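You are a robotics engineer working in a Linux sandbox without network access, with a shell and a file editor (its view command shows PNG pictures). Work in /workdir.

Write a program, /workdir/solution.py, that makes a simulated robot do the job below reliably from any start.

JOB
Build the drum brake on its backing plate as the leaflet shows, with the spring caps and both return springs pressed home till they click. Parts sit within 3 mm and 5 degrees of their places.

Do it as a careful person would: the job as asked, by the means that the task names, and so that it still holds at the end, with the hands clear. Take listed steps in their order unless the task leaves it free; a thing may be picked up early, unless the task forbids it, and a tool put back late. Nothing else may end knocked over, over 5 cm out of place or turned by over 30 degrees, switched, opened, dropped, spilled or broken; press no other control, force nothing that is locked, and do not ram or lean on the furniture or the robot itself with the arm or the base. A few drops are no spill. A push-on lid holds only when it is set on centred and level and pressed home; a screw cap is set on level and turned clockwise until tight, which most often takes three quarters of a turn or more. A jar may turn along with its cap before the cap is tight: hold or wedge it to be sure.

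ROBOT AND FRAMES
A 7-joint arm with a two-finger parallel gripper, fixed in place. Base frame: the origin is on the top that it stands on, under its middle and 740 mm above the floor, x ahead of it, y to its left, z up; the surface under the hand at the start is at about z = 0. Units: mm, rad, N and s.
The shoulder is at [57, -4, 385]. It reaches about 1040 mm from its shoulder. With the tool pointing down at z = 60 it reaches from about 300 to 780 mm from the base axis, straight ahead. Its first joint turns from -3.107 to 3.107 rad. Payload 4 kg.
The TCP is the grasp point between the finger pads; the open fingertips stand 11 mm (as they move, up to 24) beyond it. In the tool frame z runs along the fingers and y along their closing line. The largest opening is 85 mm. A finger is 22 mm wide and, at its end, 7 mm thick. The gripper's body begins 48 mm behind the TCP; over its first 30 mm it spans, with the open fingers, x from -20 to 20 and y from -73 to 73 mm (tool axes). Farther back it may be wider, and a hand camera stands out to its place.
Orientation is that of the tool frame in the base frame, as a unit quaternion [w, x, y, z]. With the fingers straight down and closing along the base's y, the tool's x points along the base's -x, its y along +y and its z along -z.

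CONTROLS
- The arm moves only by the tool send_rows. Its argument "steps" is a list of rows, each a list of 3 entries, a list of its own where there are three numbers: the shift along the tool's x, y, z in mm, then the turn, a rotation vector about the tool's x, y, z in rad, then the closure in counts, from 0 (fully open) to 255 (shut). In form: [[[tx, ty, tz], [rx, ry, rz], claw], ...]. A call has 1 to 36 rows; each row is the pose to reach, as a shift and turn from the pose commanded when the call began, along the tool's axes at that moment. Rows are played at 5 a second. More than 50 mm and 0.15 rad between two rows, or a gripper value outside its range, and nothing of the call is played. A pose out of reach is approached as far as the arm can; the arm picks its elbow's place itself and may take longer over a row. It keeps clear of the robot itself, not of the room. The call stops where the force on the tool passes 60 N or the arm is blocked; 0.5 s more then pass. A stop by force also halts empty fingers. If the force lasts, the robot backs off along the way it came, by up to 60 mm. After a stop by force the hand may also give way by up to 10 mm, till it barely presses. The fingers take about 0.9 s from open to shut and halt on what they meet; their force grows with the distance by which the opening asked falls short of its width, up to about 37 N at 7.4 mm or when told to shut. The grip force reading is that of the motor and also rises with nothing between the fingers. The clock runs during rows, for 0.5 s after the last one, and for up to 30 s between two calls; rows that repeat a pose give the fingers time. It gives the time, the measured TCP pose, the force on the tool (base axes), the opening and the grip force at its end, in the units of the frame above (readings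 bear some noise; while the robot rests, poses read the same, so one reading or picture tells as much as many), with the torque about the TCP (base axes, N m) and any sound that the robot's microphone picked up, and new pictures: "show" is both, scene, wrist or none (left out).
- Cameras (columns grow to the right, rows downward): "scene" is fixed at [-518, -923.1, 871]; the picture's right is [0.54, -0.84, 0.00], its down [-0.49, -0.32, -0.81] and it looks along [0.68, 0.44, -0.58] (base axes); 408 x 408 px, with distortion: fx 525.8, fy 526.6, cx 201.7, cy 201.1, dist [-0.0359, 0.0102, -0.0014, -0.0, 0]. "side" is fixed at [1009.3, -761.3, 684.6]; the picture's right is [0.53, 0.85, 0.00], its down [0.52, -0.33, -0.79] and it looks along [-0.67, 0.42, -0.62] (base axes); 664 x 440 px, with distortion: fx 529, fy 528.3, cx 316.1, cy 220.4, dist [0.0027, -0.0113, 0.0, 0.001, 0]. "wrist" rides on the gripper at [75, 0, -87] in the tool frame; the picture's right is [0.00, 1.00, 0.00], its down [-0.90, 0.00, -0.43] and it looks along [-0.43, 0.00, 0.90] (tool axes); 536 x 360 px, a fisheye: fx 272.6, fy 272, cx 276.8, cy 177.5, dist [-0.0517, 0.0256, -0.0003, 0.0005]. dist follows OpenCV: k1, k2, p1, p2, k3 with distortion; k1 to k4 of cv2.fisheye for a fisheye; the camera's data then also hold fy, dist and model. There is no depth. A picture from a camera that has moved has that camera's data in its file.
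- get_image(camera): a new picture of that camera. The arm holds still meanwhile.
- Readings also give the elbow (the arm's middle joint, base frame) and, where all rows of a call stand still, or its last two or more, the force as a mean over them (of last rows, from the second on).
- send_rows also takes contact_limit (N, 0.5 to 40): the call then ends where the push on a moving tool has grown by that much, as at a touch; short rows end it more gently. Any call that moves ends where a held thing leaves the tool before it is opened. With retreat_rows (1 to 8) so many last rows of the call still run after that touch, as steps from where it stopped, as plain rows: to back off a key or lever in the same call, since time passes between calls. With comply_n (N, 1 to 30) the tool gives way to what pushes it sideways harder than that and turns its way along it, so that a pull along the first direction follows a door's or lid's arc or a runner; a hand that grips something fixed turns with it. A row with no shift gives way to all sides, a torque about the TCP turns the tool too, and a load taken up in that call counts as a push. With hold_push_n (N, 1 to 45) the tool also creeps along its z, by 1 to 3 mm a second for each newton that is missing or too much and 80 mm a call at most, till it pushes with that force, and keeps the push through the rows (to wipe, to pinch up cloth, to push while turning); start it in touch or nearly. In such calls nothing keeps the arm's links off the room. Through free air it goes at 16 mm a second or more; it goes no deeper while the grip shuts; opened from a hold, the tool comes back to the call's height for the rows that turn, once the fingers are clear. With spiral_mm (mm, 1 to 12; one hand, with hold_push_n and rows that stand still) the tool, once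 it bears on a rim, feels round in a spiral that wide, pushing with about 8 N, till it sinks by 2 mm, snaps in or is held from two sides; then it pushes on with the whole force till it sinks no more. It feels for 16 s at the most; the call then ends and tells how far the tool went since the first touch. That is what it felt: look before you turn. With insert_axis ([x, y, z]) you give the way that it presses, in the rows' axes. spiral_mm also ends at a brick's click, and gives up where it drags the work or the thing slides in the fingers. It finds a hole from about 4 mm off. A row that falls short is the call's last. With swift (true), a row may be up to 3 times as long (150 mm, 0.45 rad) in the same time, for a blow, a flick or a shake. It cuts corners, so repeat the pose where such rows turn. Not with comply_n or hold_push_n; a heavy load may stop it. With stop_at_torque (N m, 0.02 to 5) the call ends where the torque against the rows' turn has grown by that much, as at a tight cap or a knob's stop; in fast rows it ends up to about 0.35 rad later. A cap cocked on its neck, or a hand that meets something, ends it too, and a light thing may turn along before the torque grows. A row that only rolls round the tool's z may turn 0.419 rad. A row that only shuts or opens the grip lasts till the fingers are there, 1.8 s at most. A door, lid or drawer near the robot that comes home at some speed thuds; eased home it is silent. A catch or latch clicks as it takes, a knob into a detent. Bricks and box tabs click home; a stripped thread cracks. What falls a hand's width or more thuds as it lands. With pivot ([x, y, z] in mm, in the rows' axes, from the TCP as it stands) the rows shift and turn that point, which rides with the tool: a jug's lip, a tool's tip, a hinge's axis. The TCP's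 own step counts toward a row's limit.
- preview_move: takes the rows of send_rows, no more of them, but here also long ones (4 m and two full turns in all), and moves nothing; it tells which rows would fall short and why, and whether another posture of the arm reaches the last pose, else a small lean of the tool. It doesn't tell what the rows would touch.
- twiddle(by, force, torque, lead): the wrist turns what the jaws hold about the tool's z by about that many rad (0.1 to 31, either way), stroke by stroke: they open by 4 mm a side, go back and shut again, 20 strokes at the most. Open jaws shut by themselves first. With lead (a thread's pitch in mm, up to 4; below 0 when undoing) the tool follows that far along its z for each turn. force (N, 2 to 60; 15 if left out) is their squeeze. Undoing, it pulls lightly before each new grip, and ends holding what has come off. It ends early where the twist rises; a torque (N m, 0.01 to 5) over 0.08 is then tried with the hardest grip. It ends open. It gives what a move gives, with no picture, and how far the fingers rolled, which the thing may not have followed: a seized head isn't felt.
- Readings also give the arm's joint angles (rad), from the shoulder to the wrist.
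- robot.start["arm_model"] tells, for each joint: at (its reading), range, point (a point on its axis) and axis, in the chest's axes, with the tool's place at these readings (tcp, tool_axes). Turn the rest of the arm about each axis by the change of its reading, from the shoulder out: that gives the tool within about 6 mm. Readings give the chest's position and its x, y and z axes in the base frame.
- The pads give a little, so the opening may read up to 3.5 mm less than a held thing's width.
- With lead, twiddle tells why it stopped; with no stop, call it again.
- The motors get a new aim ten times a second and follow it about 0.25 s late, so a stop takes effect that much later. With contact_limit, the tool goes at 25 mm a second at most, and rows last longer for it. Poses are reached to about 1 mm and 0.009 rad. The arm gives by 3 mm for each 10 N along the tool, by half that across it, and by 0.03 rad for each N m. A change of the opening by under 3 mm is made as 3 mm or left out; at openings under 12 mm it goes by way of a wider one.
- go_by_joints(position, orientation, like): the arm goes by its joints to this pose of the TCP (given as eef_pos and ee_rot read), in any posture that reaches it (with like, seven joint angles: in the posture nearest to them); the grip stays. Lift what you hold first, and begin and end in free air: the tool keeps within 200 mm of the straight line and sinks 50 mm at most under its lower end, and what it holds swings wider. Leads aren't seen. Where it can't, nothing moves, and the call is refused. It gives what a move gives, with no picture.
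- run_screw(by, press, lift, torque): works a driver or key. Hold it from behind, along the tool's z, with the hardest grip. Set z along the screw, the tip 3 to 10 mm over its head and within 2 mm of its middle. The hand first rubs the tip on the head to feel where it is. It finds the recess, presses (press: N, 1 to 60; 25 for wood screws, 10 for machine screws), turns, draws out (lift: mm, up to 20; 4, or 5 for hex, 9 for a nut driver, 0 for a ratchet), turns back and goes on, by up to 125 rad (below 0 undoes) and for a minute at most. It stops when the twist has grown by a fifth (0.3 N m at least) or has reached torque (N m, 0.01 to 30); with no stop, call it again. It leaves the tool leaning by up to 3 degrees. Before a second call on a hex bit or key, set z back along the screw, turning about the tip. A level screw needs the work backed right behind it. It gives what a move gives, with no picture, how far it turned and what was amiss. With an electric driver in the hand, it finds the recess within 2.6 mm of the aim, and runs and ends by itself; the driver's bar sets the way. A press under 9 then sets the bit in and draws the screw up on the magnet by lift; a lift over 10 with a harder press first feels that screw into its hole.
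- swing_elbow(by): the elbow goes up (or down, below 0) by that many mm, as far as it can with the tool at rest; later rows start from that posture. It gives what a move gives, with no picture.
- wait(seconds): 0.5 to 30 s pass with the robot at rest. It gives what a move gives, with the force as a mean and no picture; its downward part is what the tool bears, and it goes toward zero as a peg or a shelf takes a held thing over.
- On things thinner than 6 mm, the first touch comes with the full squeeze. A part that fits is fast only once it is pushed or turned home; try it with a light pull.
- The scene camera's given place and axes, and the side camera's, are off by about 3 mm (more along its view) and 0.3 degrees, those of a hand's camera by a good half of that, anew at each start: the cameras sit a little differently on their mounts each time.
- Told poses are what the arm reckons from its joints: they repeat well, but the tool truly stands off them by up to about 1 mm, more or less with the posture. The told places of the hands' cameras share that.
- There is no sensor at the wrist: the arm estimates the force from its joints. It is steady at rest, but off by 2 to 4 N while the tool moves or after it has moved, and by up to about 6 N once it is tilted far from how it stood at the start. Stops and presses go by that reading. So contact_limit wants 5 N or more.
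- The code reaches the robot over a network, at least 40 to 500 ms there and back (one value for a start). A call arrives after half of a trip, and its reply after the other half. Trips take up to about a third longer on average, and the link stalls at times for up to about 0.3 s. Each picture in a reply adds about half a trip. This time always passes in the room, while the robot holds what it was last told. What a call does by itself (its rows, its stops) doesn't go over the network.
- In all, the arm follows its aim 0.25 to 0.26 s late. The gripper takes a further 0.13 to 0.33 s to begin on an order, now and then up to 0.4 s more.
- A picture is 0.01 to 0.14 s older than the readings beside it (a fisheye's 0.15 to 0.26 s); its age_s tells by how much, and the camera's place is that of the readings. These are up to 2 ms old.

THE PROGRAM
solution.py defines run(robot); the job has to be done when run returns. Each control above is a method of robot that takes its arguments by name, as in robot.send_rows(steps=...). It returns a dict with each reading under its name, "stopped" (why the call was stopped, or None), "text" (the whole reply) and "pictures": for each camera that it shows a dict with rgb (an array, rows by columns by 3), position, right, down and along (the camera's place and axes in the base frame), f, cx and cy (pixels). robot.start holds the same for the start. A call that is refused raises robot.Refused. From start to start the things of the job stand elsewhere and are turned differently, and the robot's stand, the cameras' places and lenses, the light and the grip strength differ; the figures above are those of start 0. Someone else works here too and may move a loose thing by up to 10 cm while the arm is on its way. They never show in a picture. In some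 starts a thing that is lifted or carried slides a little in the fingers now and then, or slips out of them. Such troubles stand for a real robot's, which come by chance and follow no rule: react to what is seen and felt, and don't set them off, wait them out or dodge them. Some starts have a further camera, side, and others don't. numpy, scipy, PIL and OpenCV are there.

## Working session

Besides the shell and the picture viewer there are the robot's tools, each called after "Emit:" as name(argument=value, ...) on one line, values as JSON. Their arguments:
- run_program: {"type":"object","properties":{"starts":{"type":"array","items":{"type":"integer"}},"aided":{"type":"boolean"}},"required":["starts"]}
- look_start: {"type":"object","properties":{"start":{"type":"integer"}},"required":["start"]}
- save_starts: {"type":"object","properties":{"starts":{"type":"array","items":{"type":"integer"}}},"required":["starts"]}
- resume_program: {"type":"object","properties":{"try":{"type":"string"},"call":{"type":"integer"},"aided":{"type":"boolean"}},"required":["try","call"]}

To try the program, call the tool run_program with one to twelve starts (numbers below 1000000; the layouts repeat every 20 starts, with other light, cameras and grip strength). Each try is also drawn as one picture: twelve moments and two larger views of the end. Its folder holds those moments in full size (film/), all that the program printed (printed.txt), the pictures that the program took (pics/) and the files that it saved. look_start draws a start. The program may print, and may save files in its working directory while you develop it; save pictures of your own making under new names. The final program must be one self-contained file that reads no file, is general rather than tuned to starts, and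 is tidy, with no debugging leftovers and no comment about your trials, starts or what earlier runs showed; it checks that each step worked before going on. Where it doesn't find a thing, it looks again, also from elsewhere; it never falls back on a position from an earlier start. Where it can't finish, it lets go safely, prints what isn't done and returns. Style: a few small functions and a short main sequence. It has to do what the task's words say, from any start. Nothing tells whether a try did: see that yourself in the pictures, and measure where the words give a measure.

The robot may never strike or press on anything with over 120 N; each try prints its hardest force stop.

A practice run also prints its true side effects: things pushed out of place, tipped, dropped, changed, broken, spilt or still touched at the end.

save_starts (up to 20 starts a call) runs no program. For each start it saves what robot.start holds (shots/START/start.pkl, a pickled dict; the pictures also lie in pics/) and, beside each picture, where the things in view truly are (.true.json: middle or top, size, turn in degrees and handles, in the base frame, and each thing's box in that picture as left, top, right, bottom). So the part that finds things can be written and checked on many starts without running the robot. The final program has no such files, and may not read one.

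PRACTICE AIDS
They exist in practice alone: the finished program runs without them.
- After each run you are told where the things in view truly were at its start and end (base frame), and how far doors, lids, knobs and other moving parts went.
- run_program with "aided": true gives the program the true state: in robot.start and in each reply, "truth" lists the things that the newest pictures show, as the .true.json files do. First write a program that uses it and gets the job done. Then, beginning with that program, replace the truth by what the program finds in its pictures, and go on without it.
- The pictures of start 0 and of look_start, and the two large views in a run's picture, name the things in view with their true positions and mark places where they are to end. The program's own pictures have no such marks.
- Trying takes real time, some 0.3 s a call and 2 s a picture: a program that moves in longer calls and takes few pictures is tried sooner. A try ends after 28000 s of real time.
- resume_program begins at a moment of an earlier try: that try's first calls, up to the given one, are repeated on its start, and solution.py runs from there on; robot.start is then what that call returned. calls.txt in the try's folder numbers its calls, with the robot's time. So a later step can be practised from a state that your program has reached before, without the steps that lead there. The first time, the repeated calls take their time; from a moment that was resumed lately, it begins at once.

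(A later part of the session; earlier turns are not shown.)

```bash
cd /workdir; ls; ls dev; cat dev/main.py
```

```text
dev
pics
runs
shots
solution.py
start0
aid.py
ba.py
base.py
drops.pkl
e1.py
e2.py
e3.py
e4.py
e9.pkl
ev.py
f1.py
f2.py
f3.py
geo.py
log6.pkl
logs.py
main.py
main_v1.py
mkset.py
mont.py
set.pkl
survey.pkl
t1.py
t2.py
t3.py
t4.py
t5.py
t6.py
t7.py
t8.py
t9.py
t9b.py
tail.py
x1.py
"""Builds the drum brake on its backing plate, guided by the hand camera."""
from dataclasses import dataclass

import cv2
import numpy as np
from scipy.ndimage import gaussian_filter1d
from scipy.spatial.transform import Rotation

TOOL_DOWN = np.diag([1.0, -1.0, -1.0, 1.0])
ARM_AXIS = np.array([60.0, 0.0])
OPEN = 85.0
TOL = 1.0
TRAVEL, OVERHEAD = 140.0, 340.0             # heights of the TCP: over the work, and over all on the bench
BOARD = ((-470, 470), (-220, 140))          # where loose parts are looked for, in the plate's frame
WEST, SOUTH, EAST = -np.pi, -np.pi / 2, 0.0  # headings in the plate's frame, whose bush lies north
LEVEL = np.array([3, 3, 0, 0, 0, 0.05])     # how a pose may be off: lying flat, and held
IN_HAND = np.array([0.5, 2, 3, 0.05, 0.02, 0.02])


class Trouble(Exception):
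    """A step that did not work."""


# ---------------------------------------------------------------- poses (4 x 4, mm and rad)

def pose(x=0.0, y=0.0, z=0.0, yaw=0.0):
    return motion([x, y, z, 0, 0, yaw])


def motion(twist):
    T = np.eye(4)
    T[:3, :3], T[:3, 3] = Rotation.from_rotvec(twist[3:]).as_matrix(), twist[:3]
    return T


def twist_between(A, B):
    T = np.linalg.inv(A) @ B
    return np.r_[T[:3, 3], Rotation.from_matrix(T[:3, :3]).as_rotvec()]


def blend(A, B, share):
    return A @ motion(share * twist_between(A, B))


def distance(A, B):
    return np.linalg.norm(A[:2, 3] - B[:2, 3])


def apply(T, points):
    return points @ T[:3, :3].T + T[:3, 3]


def raised(T, height):
    return pose(z=height) @ T


def at_height(T, z):
    return raised(T, z - T[2, 3])


def yaw_of(T):
    return np.arctan2(T[1, 0], T[0, 0])


def wrap(angle):
    return (angle + np.pi) % (2 * np.pi) - np.pi


def unit(v):
    return v / (np.linalg.norm(v, axis=-1, keepdims=True) + 1e-9)


def hand(x, y, z, heading):
    """The tool pointing down, with its camera on the side of the heading."""
    return pose(x, y, z, heading) @ TOOL_DOWN


def azimuth(T):
    return np.arctan2(*(T[:2, 3] - ARM_AXIS)[::-1])


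def reach_of(T):
    return np.linalg.norm(T[:2, 3] - ARM_AXIS)


def fingertip(gap):
    """How far the fingertips stand beyond the TCP."""
    return np.sqrt(57.5 ** 2 - (gap / 2 - 5.7) ** 2) - 33


# ---------------------------------------------------------------- shapes
# A shape is an array of edge points, each a place and a direction, or a list of convex solids, each its corners.

def arc(x, y, z, radius, start=0, end=360):
    count = int(np.clip(radius * np.radians(abs(end - start)) / 1.5, 12, 60))
    a = np.radians(start + (np.arange(count) + 0.5) * (end - start) / count)
    out = np.c_[np.cos(a), np.sin(a), 0 * a]
    return np.c_[[x, y, z] + radius * out, np.cross([0, 0, 1], out)]


def outline(corners, z):
    corners, edges = np.c_[corners, np.full(len(corners), z)], []
    for a, b in zip(corners, corners[1:]):
        count = int(max(4, np.linalg.norm(b - a) / 2))
        edges.append(np.c_[a + (np.arange(count)[:, None] + 0.5) / count * (b - a), np.tile(unit(b - a), (count, 1))])
    return np.vstack(edges)


def mirrored(points):
    return points * np.resize([-1, 1, 1], points.shape[1])


def lifted(points, height):
    return points + height * np.eye(points.shape[1])[2]


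def disc(radius, z):
    return arc(0, 0, z, radius)[:, :3]


def drum(radius, low, high, bevel=0.0):
    rings = (radius - bevel, low), (radius, low + bevel), (radius, high - bevel), (radius - bevel, high)
    return np.vstack([disc(*ring) for ring in rings])


def rod(radius, start, end, z):
    """A cylinder along x."""
    return lifted(drum(radius, start, end, radius / 5)[:, ::-1], z)


def shoe_shape(lining):
    """A right-hand shoe about the centre of its arc."""
    web = 16.5
    return np.vstack([arc(18, -76, web, 6.3), arc(18, -76, web, 13, 120, 270), arc(75, 0, web, 3),
                      arc(48, 54, web, 2.3), arc(48, -54, web, 2.3), arc(0, 0, web, 62, -48, 48),
                      outline([(39, -48.2), (13, -63.9)], web), outline([(39, 48.2), (26, 56), (12, 65)], web),
                      outline([(12, 90), (24, 90)], web), arc(0, 0, 29, 100, *lining)])


SHOE_FACE = np.vstack([arc(0, 0, 16.5, 62, 55, -55), arc(18, -76, 16.5, 13, 110, 280), arc(0, 0, 16.5, 93, -65, 73),
                       outline([(10, 90), (10, 64)], 16.5)])[:, :3]
CAM_TOP = [(x * a, y * a) for a in (1, -1) for x, y in ((3.5, -13), (6, -10.5), (6, 10.5), (3.5, 13))]
CAM_FACE = np.c_[CAM_TOP, np.full(8, 37)]
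COIL_FACE = np.array([(-27, -6, 17.7), (27, -6, 17.7), (27, 6, 17.7), (-27, 6, 17.7)])
CAM_BODY = [np.vstack([CAM_FACE, lifted(CAM_FACE, -22)]), drum(11, 13, 15), drum(7, 0, 13, 1.2)]
PIN_BODY = [drum(9.4, 17, 28, 0.9), drum(5.2, 0, 17, 1.2)]
STEADY_BODY = [drum(7, 1, 15, 1.5)]
CAP_BODY = [drum(10, 0, 10, 1)]
HOOK = [rod(1.3, 25, 49, 12.3), drum(1.3, 0, 13) + [48, 0, 0]]
RETURN_BODY = [rod(5.9, -26.2, 26.2, 17.7), *HOOK, *map(mirrored, HOOK)]
PLATE_FACE = disc(106, 36)
HUB = np.vstack([arc(0, 0, 82, 7.5), arc(0, 0, 42, 24)])
PLATE_ROUND = np.vstack([HUB, arc(0, 0, 40, 108), arc(0, 0, 40, 104.4)])
BUSH = np.vstack([arc(0, 78, 47, 13), arc(0, 78, 47, 8.2)])
PLATE_HALF = np.vstack([arc(0, 0, 40, 104.4, -90, 90), arc(0, 0, 40, 108, -90, 90), arc(18, -76, 49.5, 11.8),
                        arc(18, -76, 48.3, 6.3), arc(75, 0, 36.3, 5.6)])


@dataclass(eq=False)
class Part:
    name: str
    shape: object
    face: np.ndarray       # the polygon that is looked for from above
    colour: str
    turns: int             # how many ways round it looks the same, 0 if it is round
    width: float           # between the fingers
    grip: tuple            # x and y of the TCP, z of the fingertips and heading, in the part's frame
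    rest: float            # z of its foot on the board
    entry: float           # how far it is lowered from its first possible touch to its seat
    clicks: bool = False
    height: float = 0.0

    def fit(self, views, T, sigma, reaches=(5, 3, 2, 1.5)):
        yaws = (0, -0.06, 0.06, -0.12, 0.12) if self.turns == 1 else (0,)
        return best(fit(views, self.shape, T @ pose(yaw=yaw), sigma, reaches) for yaw in yaws)


CAM = Part("brake cam", CAM_BODY, CAM_FACE, "steel", 2, 12, (0, 0, 17, SOUTH), 12, 14)
LEADING = Part("leading shoe", mirrored(shoe_shape((-55, 55))), mirrored(SHOE_FACE), "dark", 1, 39, (-81, 0, 7, SOUTH), 12, 36)
TRAILING = Part("trailing shoe", shoe_shape((-32, 60)), SHOE_FACE, "steel", 1, 39, (81, 0, 7, SOUTH), 12, 36)
ANCHOR = Part("anchor pin", PIN_BODY, disc(9, 28), "steel", 0, 19, (0, 0, 18.5, EAST), 12, 17)
STEADY = Part("steady spring", STEADY_BODY, disc(7, 10), "green", 0, 15, (0, 0, 3, EAST), 12, 23)
CAP = Part("spring cap", CAP_BODY, disc(9.5, 8), "gold", 0, 20, (0, 0, 1.5, EAST), 12, 8, True, 10)
RETURN = Part("return spring", RETURN_BODY, COIL_FACE, "red", 2, 54, (0, 0, 15, SOUTH), 13, 11, True, 24)

# The leaflet's steps: each part with the place of its foot on the plate.
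STEPS = [(CAM, (0, 78, 34)), (LEADING, (0, 0, 36)), (TRAILING, (0, 0, 36)),
         (ANCHOR, (-18, -76, 36)), (ANCHOR, (18, -76, 36)), (STEADY, (-75, 0, 52.5)), (STEADY, (75, 0, 52.5)),
         (CAP, (-75, 0, 69)), (CAP, (75, 0, 69)), (RETURN, (0, 54, 42)), (RETURN, (0, -54, 42))]


# ---------------------------------------------------------------- pictures

class View:
    """A picture with its camera; one from the hand also knows what the fingers hide."""

    def __init__(self, picture, mount=np.zeros(6), tool=None, gap=OPEN):
        self.picture, self.tool, self.gap = picture, tool, gap
        rgb = picture["rgb"].astype(np.float32)
        redness = (rgb[..., 0] - rgb[..., 1]) / (rgb[..., 0] + rgb[..., 1] + 20)
        self.image = np.dstack([9 * np.sqrt(rgb + 4), 200 * redness])
        self.told = np.eye(4)
        self.told[:3, :3] = Rotation.from_matrix(
            np.array([picture[axis] for axis in ("right", "down", "along")]).T).as_matrix()
        self.told[:3, 3] = picture["position"]
        self.camera = self.told @ motion(mount)

    def project(self, points):
        p = self.picture
        c = (points - self.camera[:3, 3]) @ self.camera[:3, :3]
        k, radial = p.get("dist", [0, 0]), np.hypot(c[..., 0], c[..., 1]) + 1e-9
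        r = np.arctan2(radial, c[..., 2])
        if p.get("model") != "fisheye":
            r = np.tan(np.minimum(r, 1.0))
        scale = r * (1 + k[0] * r ** 2 + k[1] * r ** 4) / radial
        return np.stack([p["cx"] + p["f"] * scale * c[..., 0], p["cy"] + p.get("fy", p["f"]) * scale * c[..., 1]], -1)

    def sees(self, points):
        size = np.array(self.image.shape[1::-1])
        offset = self.project(points) - size / 2
        seen = (abs(offset) < size / 2 - 4).all(-1)
        if self.tool is not None:
            seen &= np.linalg.norm(offset, axis=-1) < size[0] / 2
            to_tool = np.linalg.inv(self.tool)
            eye = apply(to_tool, self.camera[:3, 3])
            ray = apply(to_tool, points) - eye
            for x in (-12, 0, 12):
                share = (x - eye[0]) / np.minimum(ray[..., 0], -1e-6)
                side = abs(eye[1] + share * ray[..., 1]) - self.gap / 2
                back = fingertip(self.gap) - eye[2] - share * ray[..., 2]
                finger = (back > -1) & (side > -1) & (side < 9 + 1.3 * np.maximum(back - 12, 0))
                seen &= ~((share < 1) & (finger | (back > 60)))
        return seen

    def contour(self, solids, T):
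        """The edge points that make the outline of convex solids in this view."""
        pixels = [self.project(apply(T, solid)).astype(np.float32) for solid in solids]
        hulls = [cv2.convexHull(p, returnPoints=False)[:, 0] for p in pixels]
        edges = []
        for solid, p, hull in zip(solids, pixels, hulls):
            loop = np.r_[hull, hull[0]]
            run = np.r_[0, np.cumsum(np.linalg.norm(np.diff(p[loop], axis=0), axis=1) + 1e-6)]
            k, share = np.divmod(np.interp(np.arange(1, run[-1], 2.5), run, np.arange(len(loop))), 1)
            a, b = solid[loop[k.astype(int)]], solid[loop[k.astype(int) + 1]]
            points = a + share[:, None] * (b - a)
            others = [q[h] for q, h in zip(pixels, hulls) if h is not hull]
            free = [all(cv2.pointPolygonTest(other, pixel, True) < -1 for other in others)
                    for pixel in self.project(apply(T, points)).tolist()]
            edges.append(np.c_[points, unit(b - a)][free])
        return np.vstack(edges)

    def edges(self, shape, T, reach):
        """Looks for an edge across each point of a shape. Gives the points that have one, with its pixel and
        normal, and how many points are in sight."""
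        shape = self.contour(shape, T) if isinstance(shape, list) else shape
        pixel = self.project(apply(T, shape[:, :3]))
        tangent = unit(self.project(apply(T, shape[:, :3] + 0.1 * shape[:, 3:])) - pixel)
        normal = tangent[:, ::-1] * [-1, 1]
        steps = np.arange(-reach - 1, reach + 1.01, 0.25)
        line = pixel[:, None] + steps[:, None] * normal[:, None]
        profile = sum(cv2.remap(self.image, (line + k * tangent[:, None]).astype(np.float32), None, cv2.INTER_CUBIC)
                      for k in (-1, 0, 1)) / 3
        slope = 4 * np.linalg.norm(gaussian_filter1d(profile, 2, axis=1, order=1), axis=2)
        before, middle, after = slope[:, 3:-5], slope[:, 4:-4], slope[:, 5:-3]
        peaks = middle * (middle >= before) * (middle >= after)
        top = np.arange(len(shape)), (peaks * np.exp(-0.5 * (steps[4:-4] / reach) ** 2)).argmax(1)
        shift = steps[4:-4][top[1]] + np.clip((before - after) / (before + after - 2 * middle - 1e-6), -1, 1)[top] / 8
        seen = self.sees(apply(T, shape[:, :3]))
        found = seen & (peaks[top] > 5)
        return shape[found, :3], (pixel + shift[:, None] * normal)[found], normal[found], max(seen.sum(), 0.4 * len(seen))


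def solve(residuals, x, sigma):
    """A few robust Gauss-Newton steps on pixel residuals; x is expected within sigma of zero."""
    for _ in range(3):
        r = residuals(x)
        J = np.stack([(residuals(x + 1e-3 * step) - r) * 1e3 for step in np.diag(sigma)], 1)
        weight = 4 / (1 + (r / (0.4 + np.median(abs(r)))) ** 2) if len(r) else r
        x = x - sigma * np.linalg.solve(J.T @ (weight[:, None] * J) + np.eye(len(x)), J.T @ (weight * r) + x / sigma)
    return x


def misses(views, T, marks):
    return np.concatenate([((view.project(apply(T, points)) - pixel) * normal).sum(1)
                           for view, (points, pixel, normal, _) in zip(views, marks)])


def fit(views, shape, T, sigma, reaches=(5, 3, 2, 1.5)):
    """Moves a shape onto the pictures' edges. Gives its pose and the share of its edges that agree."""
    x, sigma = np.zeros(6), np.maximum(sigma, 1e-4)
    for reach in reaches:
        marks = [view.edges(shape, T @ motion(x), reach) for view in views]
        x = solve(lambda x: misses(views, T @ motion(x), marks), x, sigma)
    agreeing = (abs(misses(views, T @ motion(x), marks)) < TOL).sum()
    return T @ motion(x), agreeing / sum(mark[3] for mark in marks)


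def best(results):
    return max(results, key=lambda result: result[1])


def calibrate(views, shape, plate):
    """Finds how the hand camera sits on its mount, from views of the plate from several sides."""
    def arrange(x):
        for view in views:
            view.camera = view.told @ motion(x[:6])
        return plate @ pose(x[6], x[7], 0, x[8])

    x, sigma = np.zeros(9), np.array([1, 1, 1, 0.003, 0.003, 0.003, 5, 5, 0.1])
    for reach in (8, 6, 4, 3, 2, 1.5, 1.5):
        T = arrange(x)
        marks = [view.edges(shape, T, reach) for view in views]
        x = solve(lambda x: misses(views, arrange(x), marks), x, sigma)
    return x[:6], arrange(x)


def ramp(value, low, high):
    return np.clip((value - low) / (high - low), 0, 1)


def likeness(rgb, seen, colour):
    """How much each pixel is of a colour, judged against the wood in the same picture."""
    light = np.log(rgb + 6.0)
    warmth = light[..., 0] - light[..., 2]
    low, high = np.percentile(warmth[seen], [85, 97])
    r, g, b = np.moveaxis(light - np.median(light[seen & (warmth >= low) & (warmth <= high)], 0), -1, 0)
    grey = ramp(b - r, 0.08, 0.25) * ramp(b - g, 0.06, 0.18) * ramp(b - r, 0.7, 0.5)
    return {"grey": grey, "steel": grey * ramp(g, -0.6, -0.3), "dark": grey * ramp(g, -0.1, -0.35),
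            "gold": ramp(g - b, 0.17, 0.35) * ramp(r - g, 0.35, 0.2), "red": ramp(r - g, 0.2, 0.45),
            "green": ramp(g - r, 0.13, 0.27) * ramp(g - b, -0.2, -0.1)}[colour]


def stencil(face, yaw, cell):
    """A kernel that takes the mean inside a polygon less the mean around it."""
    half = int(np.linalg.norm(face[:, :2], axis=1).max() / cell) + 8
< truncated lines 377-396 >
....max(0), []
    for _ in range(count):
        row, column = np.unravel_index(top.argmax(), top.shape)
        places.append((frame @ pose(xs[column], ys[row], 0, yaws[scores[:, row, column].argmax()]), top[row, column]))
        cv2.circle(top, (int(column), int(row)), 12, -1, -1)
    return places


# ---------------------------------------------------------------- the arm

class Arm:
    """The robot's moves in the base frame; `aim` is the commanded pose and `tool` the measured one."""

    def __init__(self, robot):
        self.robot, self.claw, self.clicks, self.mount, self.aim = robot, 0, 0, np.zeros(6), np.eye(4)
        self.note(robot.start)

    def note(self, reply, trust=1.0):
        w, x, y, z = reply["ee_rot"]
        self.tool = pose(*reply["eef_pos"])
        self.tool[:3, :3] = Rotation.from_quat([x, y, z, w]).as_matrix()
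        self.aim = blend(self.aim, self.tool, trust)
        self.gap, self.push, self.stopped = reply["finger_gap"], reply["contact_force"][2], reply.get("stopped")
        self.clicks += any(sound in str(reply.get("heard")) for sound in ("snap", "click"))

    def move(self, goal, step=40.0, gap=None, hold=0, **options):
        """Goes straight to a pose, in rows of at most `step` mm."""
        if gap is not None:
            self.claw = int(np.clip(round((85.2 - gap) / 0.334), 0, 255))
        twist = twist_between(self.aim, goal)
        count = max(np.linalg.norm(twist[:3]) / step, np.linalg.norm(twist[3:]) / 0.14)
        count = int(np.clip(np.ceil(count), 1, 36 - hold))
        rows = [[(twist[:3] * k / count).tolist(), (twist[3:] * k / count).tolist(), self.claw]
                for k in range(1, count + 1)]
        reply = self.robot.send_rows(steps=rows + rows[-1:] * hold, **options)
        self.aim = goal
        self.note(reply, 1.0 if reply["stopped"] or "hold_push_n" in options else 0.2)
        return reply

    def travel(self, goal):
        """Goes to a pose in free air with the elbow up."""
        x, y, z, w = Rotation.from_matrix(goal[:3, :3]).as_quat()
        like = [azimuth(goal), 0.7, 0, 1.7, 0, 0.8, wrap(yaw_of(goal) - azimuth(goal))]
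        try:
            self.note(self.robot.go_by_joints(position=goal[:3, 3].tolist(), orientation=[w, x, y, z], like=like))
        except self.robot.Refused:
            self.move(goal)

    def rise(self, z=TRAVEL):
        if self.aim[2, 3] < z - 1:
            self.move(at_height(self.aim, z), step=20)

    def set_fingers(self, gap):
        self.move(self.aim, gap=gap, hold=2)

    def look(self, goal=None, **options):
        reply = self.move(self.aim if goal is None else goal, hold=2, show="wrist", **options)
        return View(reply["pictures"]["wrist"], self.mount, self.tool, self.gap)


def tool_for(part, T):
    """The tool's pose for gripping a part that lies at T; far out it leans to reach."""
    tips = T @ hand(*part.grip)
    lean = np.clip((reach_of(tips) - 727) / 140, 0, 0.25)
    return tips @ pose(z=-4) @ motion([0, 0, 0, 0, lean, 0]) @ pose(z=4 - fingertip(part.width))


def handy(part, T, plate):
    """Of the poses in which the part looks the same, the one that suits the wrist."""
    if not part.turns:
        return pose(*T[:3, 3], yaw_of(plate))
    ways = [T @ pose(yaw=2 * np.pi * k / part.turns) for k in range(part.turns)]
    return min(ways, key=lambda way: abs(wrap(yaw_of(way) + part.grip[3] - azimuth(way) - 0.3)))


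# ---------------------------------------------------------------- the job

class Bench:
    """What is known of the work, and the steps that are done to it."""

    def __init__(self, robot):
        self.arm, self.plate = Arm(robot), None
        self.done, self.views, self.emptied = [], [], []

    def landmarks(self):
        """The edges by which the plate is known, given the shoes that cover it."""
        halves = [lifted(shoe.shape, 36) if shoe in self.done else bare
                  for shoe, bare in ((LEADING, mirrored(PLATE_HALF)), (TRAILING, PLATE_HALF))]
        return np.vstack([HUB, *halves] + ([] if self.done else [BUSH]))

    def spot_plate(self, above, yaws):
        """Looks down from a pose; gives the plate if it is in view, turned by about one of the yaws."""
        self.arm.travel(above)
        view, shape = self.arm.look(), self.landmarks()
        (T, _), = search([view], at_height(above @ TOOL_DOWN, 0), ((-350, 200), (-350, 350)), PLATE_FACE, "grey", 0, 3, 1)
        T, _ = best(fit([view], PLATE_ROUND, T @ pose(x, y), LEVEL) for x in (-8, 0, 8) for y in (-8, 0, 8))
        T, score = best(fit([view], shape, pose(*T[:2, 3], 0, yaw), LEVEL, (4, 2)) for yaw in yaws)
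        print("plate", T[:3, 3], yaw_of(T), score)
        return T if score > 0.4 else None

    def find_plate(self):
        """Finds the plate from the fixed cameras, or else by looking round, and measures it from three sides."""
        arm = self.arm
        arm.rise(OVERHEAD + 30)
        fixed = [View(picture) for name, picture in arm.robot.start["pictures"].items() if name != "wrist"]
        guesses = [T for T, _ in search(fixed, np.eye(4), ((-300, 900), (-850, 850)), PLATE_FACE, "grey", 0, 4, 3)]
        guesses += [pose(*ARM_AXIS, 0, yaw) @ pose(500) for yaw in (0, -0.9, 0.9, -1.8, 1.8)]
        for guess in (guess for guess in guesses if 300 < reach_of(guess) < 650):
            plate = self.spot_plate(hand(*guess[:2, 3], OVERHEAD, azimuth(guess)), np.arange(0, 6.28, 0.08))
            if plate is None:
                continue
            views = []
            for z, heading in ((165, WEST), (125, SOUTH), (165, EAST)):
                arm.travel(plate @ hand(0, 0, z, heading))
                views.append(arm.look())
            mount, plate = calibrate(views, self.landmarks(), plate)
            print("mount", mount * [1, 1, 1, 1e3, 1e3, 1e3], plate[:3, 3], yaw_of(plate), fit(views, self.landmarks(), plate, LEVEL)[1])
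            if fit(views, self.landmarks(), plate, LEVEL)[1] > 0.45:
                arm.mount, self.plate = mount, plate
                return
            arm.rise(OVERHEAD)
        raise Trouble("the backing plate was not found")

    def plate_stayed(self, view):
        """Checks the plate against a picture, and finds it anew where it has moved."""
        plate, score = fit([view], self.landmarks(), self.plate, LEVEL, (3, 2, 1.5))
        print("  plate", twist_between(self.plate, plate), score)
        if score < 0.22:
            self.arm.rise()
            plate = self.spot_plate(self.plate @ hand(0, 0, 230, SOUTH), yaw_of(self.plate) + np.arange(-0.3, 0.3, 0.06))
        if plate is not None and distance(plate, self.plate) > 1.5:
            self.plate = plate
            return False
        return score >= 0.22

    def survey(self, offset):
        """Takes pictures along the board."""
        self.arm.rise()
        self.views, self.emptied = [], []
        for x in (-250, 0, 250):
            self.arm.travel(self.plate @ hand(x, offset, 235, SOUTH))
            self.views.append(self.arm.look(gap=OPEN))

    def find(self, part):
        """The pose of a loose part; looks anew, also from elsewhere, where the pictures at hand don't show one."""
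        for offset in (-10, -70, 30, None):
            places = search(self.views, raised(self.plate, part.rest), BOARD, part.face, part.colour, part.turns)
            found = [(*part.fit(self.views, T, LEVEL), contrast) for T, contrast in places if contrast > 0.3]
            print("  found", [(np.round(T[:2, 3]).tolist(), round(float(a), 2), round(float(b), 2)) for T, a, b in found])
            found = [(T, score * contrast) for T, score, contrast in found if score > 0.5
                     and distance(T @ pose(*part.grip[:2]), self.plate) > 112
                     and all(distance(T, empty) > 15 for empty in self.emptied)]
            if found:
                return handy(part, best(found)[0], self.plate)
            if offset is not None:
                self.survey(offset)
        raise Trouble("it was not found")

    def approach(self, part, T, swing):
        """Brings the open fingers round the part, as long as the pictures show it lying still; gives its pose."""
        arm, shift = self.arm, np.inf
        arm.travel(at_height(tool_for(part, T @ swing), TRAVEL))
        for _ in range(5):
            view = arm.look(raised(tool_for(part, T @ swing), 45), gap=part.width + 12)
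            seen, score = part.fit([view], T, LEVEL)
            shift, T = distance(seen, T), handy(part, seen, self.plate)
            print("  seen", T[:3, 3], yaw_of(T), score, shift)
            if score < 0.5:
                raise Trouble("it is no longer where it lay")
            if shift < 1.2:
                break
        goal = tool_for(part, T @ swing)
        seen, score = part.fit([arm.look(goal, step=4, contact_limit=10)], T, LEVEL)
        print("  at", seen[:3, 3], score, arm.tool[2, 3] - goal[2, 3])
        if score < 0.35 or distance(seen, T) > 2 or arm.tool[2, 3] > goal[2, 3] + 2.5:
            raise Trouble("the fingers did not get round it")
        return handy(part, blend(T, seen, 0.5), self.plate)

    def pick(self, part, T, swing):
        """Lifts the part; gives its pose in the tool's frame."""
        arm = self.arm
        T = self.approach(part, T, swing)
        arm.set_fingers(0)
        print("  gap", arm.gap)
        if abs(arm.gap - part.width) > 2.5:
            arm.set_fingers(part.width + 12)
            raise Trouble("the grip is not right")
        held = np.linalg.inv(arm.tool) @ T
        held[1, 3] -= (held @ swing @ pose(*part.grip[:3]))[1, 3]
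        self.emptied.append(T)
        arm.move(raised(arm.aim, 20), step=5)
        arm.rise()
        return held

    def check_hold(self, part):
        if self.arm.gap < part.width - 4:
            raise Trouble("it slipped out of the fingers")

    def regauge(self, part, view, held):
        """A shoe's pose in the fingers, where it may have slid. Small parts are left to the sense of touch."""
        if part.turns != 1:
            return held
        T, score = best(part.fit([view], raised(view.tool @ held, -drop), IN_HAND) for drop in (0, 4, 8))
        print("  in hand", twist_between(view.tool @ held, T), score)
        return np.linalg.inv(view.tool) @ T if score > 0.5 else held

    def lower(self, part, goal):
        """Lowers the held part till it bears, feeling for the hole where it bears early. Tells whether it is in."""
        arm = self.arm
        arm.move(raised(goal, part.entry + 6), step=5)
        arm.move(raised(goal, -4), step=1, contact_limit=8)
        self.check_hold(part)
        print("  touch", arm.tool[:3, 3] - goal[:3, 3], arm.push)
        if arm.tool[2, 3] - goal[2, 3] > (4.5 if part.clicks else 2):
            arm.move(arm.aim, hold=3, hold_push_n=12, spiral_mm=4)
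            self.check_hold(part)
            print("  spiral", arm.tool[:3, 3] - goal[:3, 3], arm.clicks)
        return arm.tool[2, 3] - goal[2, 3] < max(0.65 * part.entry, 8.5)

    def press(self, floor):
        """Pushes down step by step till it clicks, gets hard or reaches a height, and eases off."""
        arm = self.arm
        while not arm.clicks and arm.push < 32 and arm.tool[2, 3] > floor and arm.aim[2, 3] > floor - 14:
            arm.move(raised(arm.aim, -2), step=1, hold=1)
            print("  press", arm.tool[2, 3] - floor, arm.push, arm.clicks)
        arm.move(raised(arm.aim, 0.3 * max(arm.push, 0)))

    def release(self, part):
        self.arm.set_fingers(part.width + 7)
        self.arm.move(raised(self.arm.aim, 25), step=8)

    def place(self, part, spot, held):
        """Carries the part to its spot on the plate and sets it in; tells whether it went in."""
        arm = self.arm
        for attempt in range(4):
            self.check_hold(part)
            goal = self.plate @ pose(*spot) @ np.linalg.inv(held)
            arm.move(at_height(goal, TRAVEL))
            self.check_hold(part)
            view = arm.look(raised(goal, part.entry + 10), step=5, contact_limit=10)
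            self.check_hold(part)
            held, arm.clicks = self.regauge(part, view, held), 0
            goal = self.plate @ pose(*spot) @ np.linalg.inv(held)
            if (attempt > 1 or self.plate_stayed(view)) and self.lower(part, goal):
                if part.clicks:
                    self.press(goal[2, 3] - 4)
                self.release(part)
                return True
            arm.move(raised(arm.aim, 20), step=5)
            arm.rise()
        return False

    def put_back(self, part, T, held):
        goal = T @ np.linalg.inv(held)
        self.arm.move(at_height(goal, TRAVEL))
        self.lower(part, goal)
        self.release(part)

    def press_home(self, part, seat):
        """Presses a part that has not clicked with the shut fingertips."""
        top = seat @ hand(0, -np.sign(part.turns) * 4, part.height + fingertip(0), part.grip[3])
        self.arm.move(raised(top, 25), gap=0, hold=4)
        self.arm.move(raised(top, -2), step=1, contact_limit=8)
        self.press(top[2, 3] - 3)
        self.arm.move(raised(top, 25), step=8)

    def sits(self, part, seat):
        """Looks whether the part is on its seat."""
        view = self.arm.look(raised(tool_for(part, seat), 55), gap=OPEN)
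        seen, score = part.fit([view], seat, LEVEL)
        print("  placed", twist_between(seat, seen), score)
        return score > 0.35 and distance(seen, seat) < 2.8

    def install(self, part, spot):
        """One step of the leaflet, tried anew as long as there is hope."""
        for attempt in range(6):
            T = self.find(part)
            try:
                held = self.pick(part, T, pose(yaw=(0, 0, 0.35, -0.35)[attempt % 4] * (part.turns == 1)))
                if not self.place(part, spot, held):
                    self.put_back(part, T, held)
                    raise Trouble("it did not go in")
                seat = self.plate @ pose(*spot)
                if not self.sits(part, seat):
                    raise Trouble("it is not on its seat")
                break
            except Trouble as trouble:
                print(f"{part.name}: {trouble}; looking again")
                self.views = []
        else:
            raise Trouble("it could not be fitted")
        for _ in range(2):
            if part.clicks and not self.arm.clicks:
                self.press_home(part, seat)
        if part.clicks and not self.arm.clicks:
            print(f"{part.name}: pressed hard, but no click was heard")
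        self.arm.rise()
        self.done.append(part)


def run(robot):
    bench = Bench(robot)
    try:
        bench.find_plate()
        for part, spot in STEPS:
            print("==", part.name)
            bench.install(part, spot)
    except (Trouble, robot.Refused) as trouble:
        print(f"Stopped: {trouble}. Not fitted:", ", ".join(part.name for part, _ in STEPS[len(bench.done):]))
    bench.arm.rise(200)
    bench.arm.set_fingers(OPEN)
```

```bash
cd /workdir; cat dev/tail.py; echo ------; cat dev/x1.py; echo ------; cat dev/logs.py; echo -----; cat dev/geo.py; echo ----; cat dev/ev.py; echo ----; cat dev/t7.py
```

```text
import pickle, sys, time as _time
np.set_printoptions(precision=2, suppress=True, linewidth=160)
LOG, TRUTH, START = [], {}, {}
_print = print
def print(*a):
    a = [round(float(x), 3) if isinstance(x, (float, np.floating)) else x for x in a]
    with open('out.txt', 'a') as f: _print('[%d]' % (len(LOG)-1), *a, file=f)
def _pack(r):
    r = dict(r)
    if r.get('pictures'):
        r['pictures'] = {k: {**p, 'rgb': cv2.imencode('.png', p['rgb'])[1].tobytes()} for k, p in r['pictures'].items()}
    return r
class Spy:
    def __init__(s, robot):
        s.robot = robot; s.start = robot.start; s.Refused = robot.Refused; s.n = 0
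        LOG.append(dict(call='start', args={}, reply=_pack(robot.start), where=[], part=None))
        for t in robot.start.get('truth', []):
            TRUTH.setdefault(t['name'], []).append(t); START.setdefault(t['name'], []).append(t)
    def __getattr__(s, name):
        def call(**kw):
            f = sys._getframe(1); where = []; part = None
            while f and f.f_code.co_name != 'run':
                where.append('%s:%d' % (f.f_code.co_name, f.f_lineno)); part = f.f_locals.get('part', part); f = f.f_back
            r = getattr(s.robot, name)(**kw)
            LOG.append(dict(call=name, args=kw, reply=_pack(r), where=where, part=getattr(part, 'name', None)))
            if r.get('heard') and r['heard'] != 'snap': print('   HEARD', r['heard'])
            if r.get('stopped') and 'changed by as much' not in r['stopped']: print('   STOP', where, r['stopped'][:110])
            return r
        return call
FITS = []
_View_init = View.__init__
def _init(self, *a, **k):
    _View_init(self, *a, **k); self.index = len(LOG) - 1
View.__init__ = _init
_fit = fit
def fit(views, shape, T, *a, **k):
    out = _fit(views, shape, T, *a, **k)
    if sys._getframe(1).f_code.co_name != '<genexpr>': FITS.append(dict(views=[(v.index, v.camera) for v in views], shape=shape, T0=T, T=out[0], score=out[1], where=sys._getframe(2 if sys._getframe(1).f_code.co_name == 'fit' else 1).f_code.co_name))
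    return out
_run = run
def run(robot):
    t0 = _time.time(); c0 = _time.process_time()
    try:
        spy = Spy(robot); _run(spy); spy.get_image(camera='wrist')
    finally:
        pickle.dump((LOG, FITS), open('log.pkl', 'wb')); print('calls', len(LOG), 'real', _time.time() - t0, 'cpu', _time.process_time() - c0)
------

def drop(bench, part, spot, share):
    arm = bench.arm
    T = bench.find(part); held = bench.pick(part, T, np.eye(4))
    goal = at_height(bench.plate @ pose(*spot) @ np.linalg.inv(held), TRAVEL)
    twist = twist_between(arm.aim, goal); count = int(np.ceil(max(np.linalg.norm(twist[:3]) / 40, np.linalg.norm(twist[3:]) / 0.14)))
    rows = [[(twist[:3] * k / count).tolist(), (twist[3:] * k / count).tolist(), 255 if k <= share * count else 0] for k in range(1, count + 1)]
    before = list(arm.robot.get_image(camera='wrist').get('truth', []))
    arm.note(arm.robot.send_rows(steps=rows + [rows[-1][:2] + [0]] * 3)); arm.claw = 0
    after = arm.robot.get_image(camera='wrist')['truth']
    name = {"leading shoe": "leading brakeshoe", "trailing shoe": "trailing brakeshoe"}.get(part.name, part.name)
    a = [t for t in before if t['name'] == name]; b = [t for t in after if t['name'] == name]
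    t = max(zip(a, b), key=lambda p: np.linalg.norm(np.subtract(p[0]['centre'], p[1]['centre'])))[1]
    c = apply(np.linalg.inv(bench.plate), np.array(t['centre']))
    print('DROP', part.name, share, c, t['yaw'], t['tilt'], t['foot_top_z'])
    if abs(c[0]) < 400 and -200 < c[1] < 130:
        for heading in (SOUTH, EAST if c[0] < 0 else WEST):
            z = 150 if part.turns == 1 else 105 if np.hypot(*c[:2]) < 190 else 75
            goal = bench.plate @ pose(c[0], c[1], z, heading) @ pose(-15) @ TOOL_DOWN
            arm.travel(at_height(goal, 150)); arm.look(goal); arm.rise()
    bench.emptied.append(pose(*t['centre']))

def _run(robot):
    bench = Bench(robot); bench.find_plate(); bench.sits = lambda *a: True
    rng = np.random.default_rng(int(abs(robot.start['eef_pos'][0] + robot.start['pictures']['wrist']['rgb'].mean()) * 1000))
    try:
        drop(bench, *STEPS[0], rng.uniform(.1, .9))
        for k in (1, 2): bench.install(*STEPS[k])
        for k in range(3, 11): drop(bench, *STEPS[k], rng.uniform(.1, .7))
    except Trouble as e: print(e)
    bench.survey(-10)
    for k in (2, 1):
        part = STEPS[k][0]; bench.find = lambda p: bench.plate @ pose(0, 0, 36)
        try: drop(bench, part, (np.sign(part.grip[0]) * 138, -10, 36), rng.uniform(.2, .9))
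        except Trouble as e: print(e); bench.arm.rise()
    bench.survey(-10)
------
import sys, glob, pickle, os; sys.path.insert(0,'/workdir/dev')
import numpy as np, cv2
import main as M
from main import *
import geo
np.set_printoptions(precision=2, suppress=True, linewidth=170)
def tool_of(r):
    w,x,y,z=r['ee_rot']; T=pose(*r['eef_pos']); T[:3,:3]=Rotation.from_quat([x,y,z,w]).as_matrix(); return T
def load(d): return pickle.load(open(f'/workdir/runs/{d}/log.pkl','rb'))
def dirs(pat): return sorted((os.path.basename(d) for p in pat.split() for d in glob.glob('/workdir/runs/'+p) if os.path.exists(d+'/log.pkl')), key=lambda d:(d[:3],int(d.split('start')[1])))
def pic(r, cam='wrist'):
    p=dict(r['pictures'][cam]); p['rgb']=cv2.imdecode(np.frombuffer(p['rgb'],np.uint8),1); return p
def mount_of(L,F):
    i,cam=F[-1]['views'][0]; return twist_between(View(pic(L[i]['reply'])).told,cam)
def view(L,i,m=np.zeros(6)):
    r=L[i]['reply']; v=View(pic(r),m,tool_of(r),r['finger_gap']); v.index=i; return v
def draw(v,shape,T,size=300,half=None,paint=False,gain=1,text=''):
    pts=apply(T,(v.contour(shape,T) if isinstance(shape,list) else shape)[:,:3]); u=v.project(pts); seen=v.sees(pts); u0=np.round((u.min(0)+u.max(0))/2)
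    h=half or int(max((u.max(0)-u.min(0)).max()/2+12,30)); s=size/(2*h+1)
    src=np.clip(v.paint+110,0,255).astype(np.uint8)[...,None].repeat(3,2) if paint else np.clip(v.picture['rgb']*float(gain),0,255).astype(np.uint8)
    im=cv2.resize(cv2.getRectSubPix(src,(2*h+1,2*h+1),tuple(map(float,u0))),(size,size),interpolation=cv2.INTER_CUBIC)
    for q,k in zip((u-u0+h+.5)*s-.5,seen):
        if k: cv2.circle(im,(int(q[0]*16),int(q[1]*16)),14,(255,0,255),-1,cv2.LINE_AA,4)
    cv2.putText(im,text,(2,12),0,.4,(255,255,0),1)
    return im
TN={"leading shoe": "leading brakeshoe", "trailing shoe": "trailing brakeshoe"}
def truth_pose(part,t):
    T=pose(*t['centre'][:2],t['foot_top_z'][0],np.radians(t['yaw']))
    return T @ pose(-np.sign(part.grip[0]) * 52.6, -2.5) if part.turns == 1 else T
PARTS={p.name:p for p,_ in STEPS}
def plate_of(d):
    L,F=load(d); t=[t for t in L[0]['reply'].get('truth',[]) if t['name']=='brake cam']
    A=abs(t[0]['yaw'])<1 if t else L[-1]['reply']['eef_pos'][1]<0
    return pose(370,-345) if A else pose(395,320,0,np.pi/2)
PLATE=np.vstack([HUB,BUSH,PLATE_HALF,mirrored(PLATE_HALF)]); FLAT=LEVEL
def shots(L,name): return [i for i,e in enumerate(L) if 'wrist' in (e['reply'].get('pictures') or {}) and any(name in w for w in e['where'])]

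import re
def drops(pat):
    for d in dirs(pat):
        L,F=load(d); m=mount_of(L,F); P=plate_of(d)
        for line in open(f'/workdir/runs/{d}/out.txt'):
            g=re.match(r'\[(\d+)\] DROP (\w+ \w+) \S+ \[(.*?)\] (\S+) (\S+)',line)
            if not g: continue
            i=int(g[1]); c=apply(P,np.array(g[3].split(),float))
            ks=[k for k in shots(L,'drop') if i<k<i+8 and L[k]['call']=='send_rows' and 'look' in L[k]['where'][1]][:2]
            if len(ks)==2:
                t=min((t for t in L[ks[1]]['reply']['truth'] if t['name']==TN.get(g[2],g[2])),key=lambda t:np.linalg.norm(t['centre']-c))
                if np.linalg.norm(t['centre']-c)<10: yield f'{d[9:]}:{ks[0]}',PARTS[g[2]],[view(L,k,m) for k in ks],t
-----
import numpy as np, cv2, pickle
from scipy.spatial.transform import Rotation as Rot
def rot_of(q): return Rot.from_quat([q[1], q[2], q[3], q[0]]).as_matrix()
def project(pic, P):
    A = np.array([pic['right'], pic['down'], pic['along']], float)
    c = (np.asarray(P, float) - pic['position']) @ A.T
    k = pic['dist']
    if pic['model'] == 'fisheye':
        r = np.hypot(c[..., 0], c[..., 1]) + 1e-9; t = np.arctan2(r, c[..., 2]); t2 = t*t
        s = t*(1 + t2*(k[0] + t2*(k[1] + t2*(k[2] + t2*k[3]))))/r
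        x, y = c[..., 0]*s, c[..., 1]*s
    else:
        a, b = c[..., 0]/c[..., 2], c[..., 1]/c[..., 2]; r2 = a*a + b*b
        s = 1 + r2*(k[0] + r2*(k[1] + r2*k[4]))
        x = a*s + 2*k[2]*a*b + k[3]*(r2 + 2*a*a); y = b*s + k[2]*(r2 + 2*b*b) + 2*k[3]*a*b
    return np.stack([pic['cx'] + pic['f']*x, pic['cy'] + pic['fy']*y], -1)
def ortho(pic, c, z, half, res):
    n = int(half/res); g = np.arange(-n, n+1)*res
    X, Y = np.meshgrid(c[0]+g, c[1]-g)
    uv = project(pic, np.stack([X, Y, np.full_like(X, z)], -1)).astype(np.float32)
    return cv2.remap(pic['rgb'], uv[..., 0], uv[..., 1], cv2.INTER_CUBIC)
def tile(ims, cols):
    h=max(i.shape[0] for i in ims); w=max(i.shape[1] for i in ims)
    ims=[cv2.copyMakeBorder(i,0,h-i.shape[0],0,w-i.shape[1],0) for i in ims]
    while len(ims)%cols: ims.append(np.zeros_like(ims[0]))
    return np.vstack([np.hstack(ims[i:i+cols]) for i in range(0,len(ims),cols)])
def save(f, rgb): cv2.imwrite(f, np.ascontiguousarray(rgb[..., ::-1]))
def crop(pic, P, half, s, rot=True):
    u, v = np.round(project(pic, P)).astype(int)
    im = cv2.getRectSubPix(pic['rgb'], (2*half[0]+1, 2*half[1]+1), (float(u), float(v)))
    im = cv2.resize(im, None, fx=s, fy=s, interpolation=cv2.INTER_CUBIC)
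    return im[::-1, ::-1].copy() if rot else im
def gridded(pic, c, z, half, res, step=10, gain=1.0):
    im = np.clip(ortho(pic, c, z, half, res)*float(gain),0,255).astype(np.uint8); n = int(half/res)
    o = im.copy()
    for g in np.arange(-(half//step)*step, half+1, step):
        k = int(round(n + g/res))
        cv2.line(o, (k, 0), (k, 2*n), (0, 255, 255), 1); cv2.line(o, (0, k), (2*n, k), (0, 255, 255), 1)
    im = cv2.addWeighted(im, .75, o, .25, 0)
    for g in np.arange(-(half//step)*step, half+1, step):
        k = int(round(n + g/res))
        cv2.putText(im, '%d' % g, (k-8, 10), 0, .35, (255, 255, 0)); cv2.putText(im, '%d' % -g, (0, k+3), 0, .35, (255, 255, 0))
    return im
def vplane(pic, c, z0, z1, half, res, d=None, gain=1.0):
    c=np.array([c[0],c[1],0.]); 
    if d is None:
        v=c[:2]-pic['position'][:2]; d=np.array([v[1],-v[0],0]); d/=np.linalg.norm(d)
    xs=np.arange(-half,half+1e-6,res); zs=np.arange(z1,z0-1e-6,-res); X,Z=np.meshgrid(xs,zs)
    P=c+X[...,None]*np.array(d)+Z[...,None]*[0,0,1]
    uv=project(pic,P).astype(np.float32); im=cv2.remap(pic['rgb'],uv[...,0],uv[...,1],cv2.INTER_CUBIC)
    im=np.clip(im*float(gain),0,255).astype(np.uint8); o=im.copy()
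    for x in np.arange(-(half//5)*5,half+1,5):
        k=int(round((x+half)/res)); cv2.line(o,(k,0),(k,9999),(0,255,255))
    for z in np.arange(np.ceil(z0/5)*5,z1+1,5):
        k=int(round((z1-z)/res)); cv2.line(o,(0,k),(9999,k),(0,255,255))
    im=cv2.addWeighted(im,.75,o,.25,0)
    for x in np.arange(-(half//5)*5,half+1,5): cv2.putText(im,'%d'%x,(int((x+half)/res)-8,10),0,.35,(255,255,0))
    for z in np.arange(np.ceil(z0/5)*5,z1+1,5): cv2.putText(im,'%d'%z,(0,int((z1-z)/res)+3),0,.35,(255,255,0))
    return im
----
from logs import *
import sys
def events(d):
    L,F=load(d); prev=None; out=[]
    for i,e in enumerate(L):
        if 'ee_rot' not in e['reply']: continue
        r=e['reply']; T=tool_of(r); cur={}
        for t in r.get('truth',[]):
            if t['name'] in ('brake cam','leading brakeshoe','trailing brakeshoe','anchor pin','steady spring','spring cap','return spring','backing plate'):
                cur.setdefault(t['name'],[]).append(t)
        if prev:
            pT,pc,pg=prev
            for n,ts in cur.items():
                if n not in pc or len(pc[n])!=len(ts): continue
                for a,b in zip(pc[n],ts):
                    ca,cb=np.array(a['centre']),np.array(b['centre'])
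                    la,lb=apply(np.linalg.inv(pT),ca),apply(np.linalg.inv(T),cb)
                    w={'leading brakeshoe':39,'trailing brakeshoe':39}.get(n) or PARTS.get(n,CAM).width
                    inhand=np.linalg.norm(la)<45 and abs(pg-w)<2.5 and n!='backing plate'
                    where=e['where'][1:3]
                    if inhand and e['args'].get('steps',[[0,0,255]])[-1][2]==255:
                        if np.linalg.norm(la-lb)>2.2 or abs(a['tilt']-b['tilt'])>10: out.append(f"  [{i}] {n} in hand {lb-la} tilt {b['tilt']} yaw {b['yaw']} at {cb} tool {pT[:3,3]}->{T[:3,3]} gap {r['finger_gap']} {where} t={r['time']}")
                    elif np.linalg.norm(ca-cb)>3.5: out.append(f"  [{i}] {n} moved {ca}->{cb} yaw {a['yaw']}->{b['yaw']} tilt {b['tilt']} tool {T[:3,3]} {where} t={r['time']}")
        prev=(T,cur,r['finger_gap'])
    return out
if __name__=='__main__':
    for d in dirs(sys.argv[1]):
        print(d); print('\n'.join(o for o in events(d) if 'press:' not in o))
----
from logs import *
import time
LIES={'brake cam':[(0,0),(0,104),(90,0),(180,0)],'anchor pin':[(0,0),(77,0),(180,0)],'steady spring':[(0,0),(90,0)],'spring cap':[(0,0)],'return spring':[(79,0),(125,0),(170,0)]}
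MID={'brake cam':18.5,'anchor pin':14,'steady spring':8,'spring cap':5,'return spring':12}
ims=[]; rng=np.random.default_rng(0); res=[]
for tag,p,vs,t in drops('011*'):
    if p.body is None: continue
    t0=time.time(); c=np.array(t['centre']); mid=MID[p.name]; body=[lifted(s,-mid) for s in p.body]; out=[]
    for lie in LIES[p.name]:
        R=motion([0,0,0,*np.radians(lie),0]); yaws=[0] if not p.turns and lie[0]%180==0 else np.arange(0,6.28,.35)
        out.append(best(fit(vs,body,pose(*c,y)@R,np.array([3,3,3,.1,.1,.1]),(6,4,2,1.5),p.colour in('red','green')) for y in yaws))
    T,s=best(out); res.append((tag,p.name,T@pose(z=-mid),t))
    print(tag,p.name,t['tilt'],'->',round(np.degrees(np.arccos(T[2,2]))),T[:3,3]-c,[round(float(o[1]),2) for o in out],round(time.time()-t0,1))
    ims.append(draw(vs[0],body,T,200,text=tag))
geo.save('/workdir/pics/a0.png',geo.tile(ims,7)); pickle.dump(res,open('drops.pkl','wb'))
```

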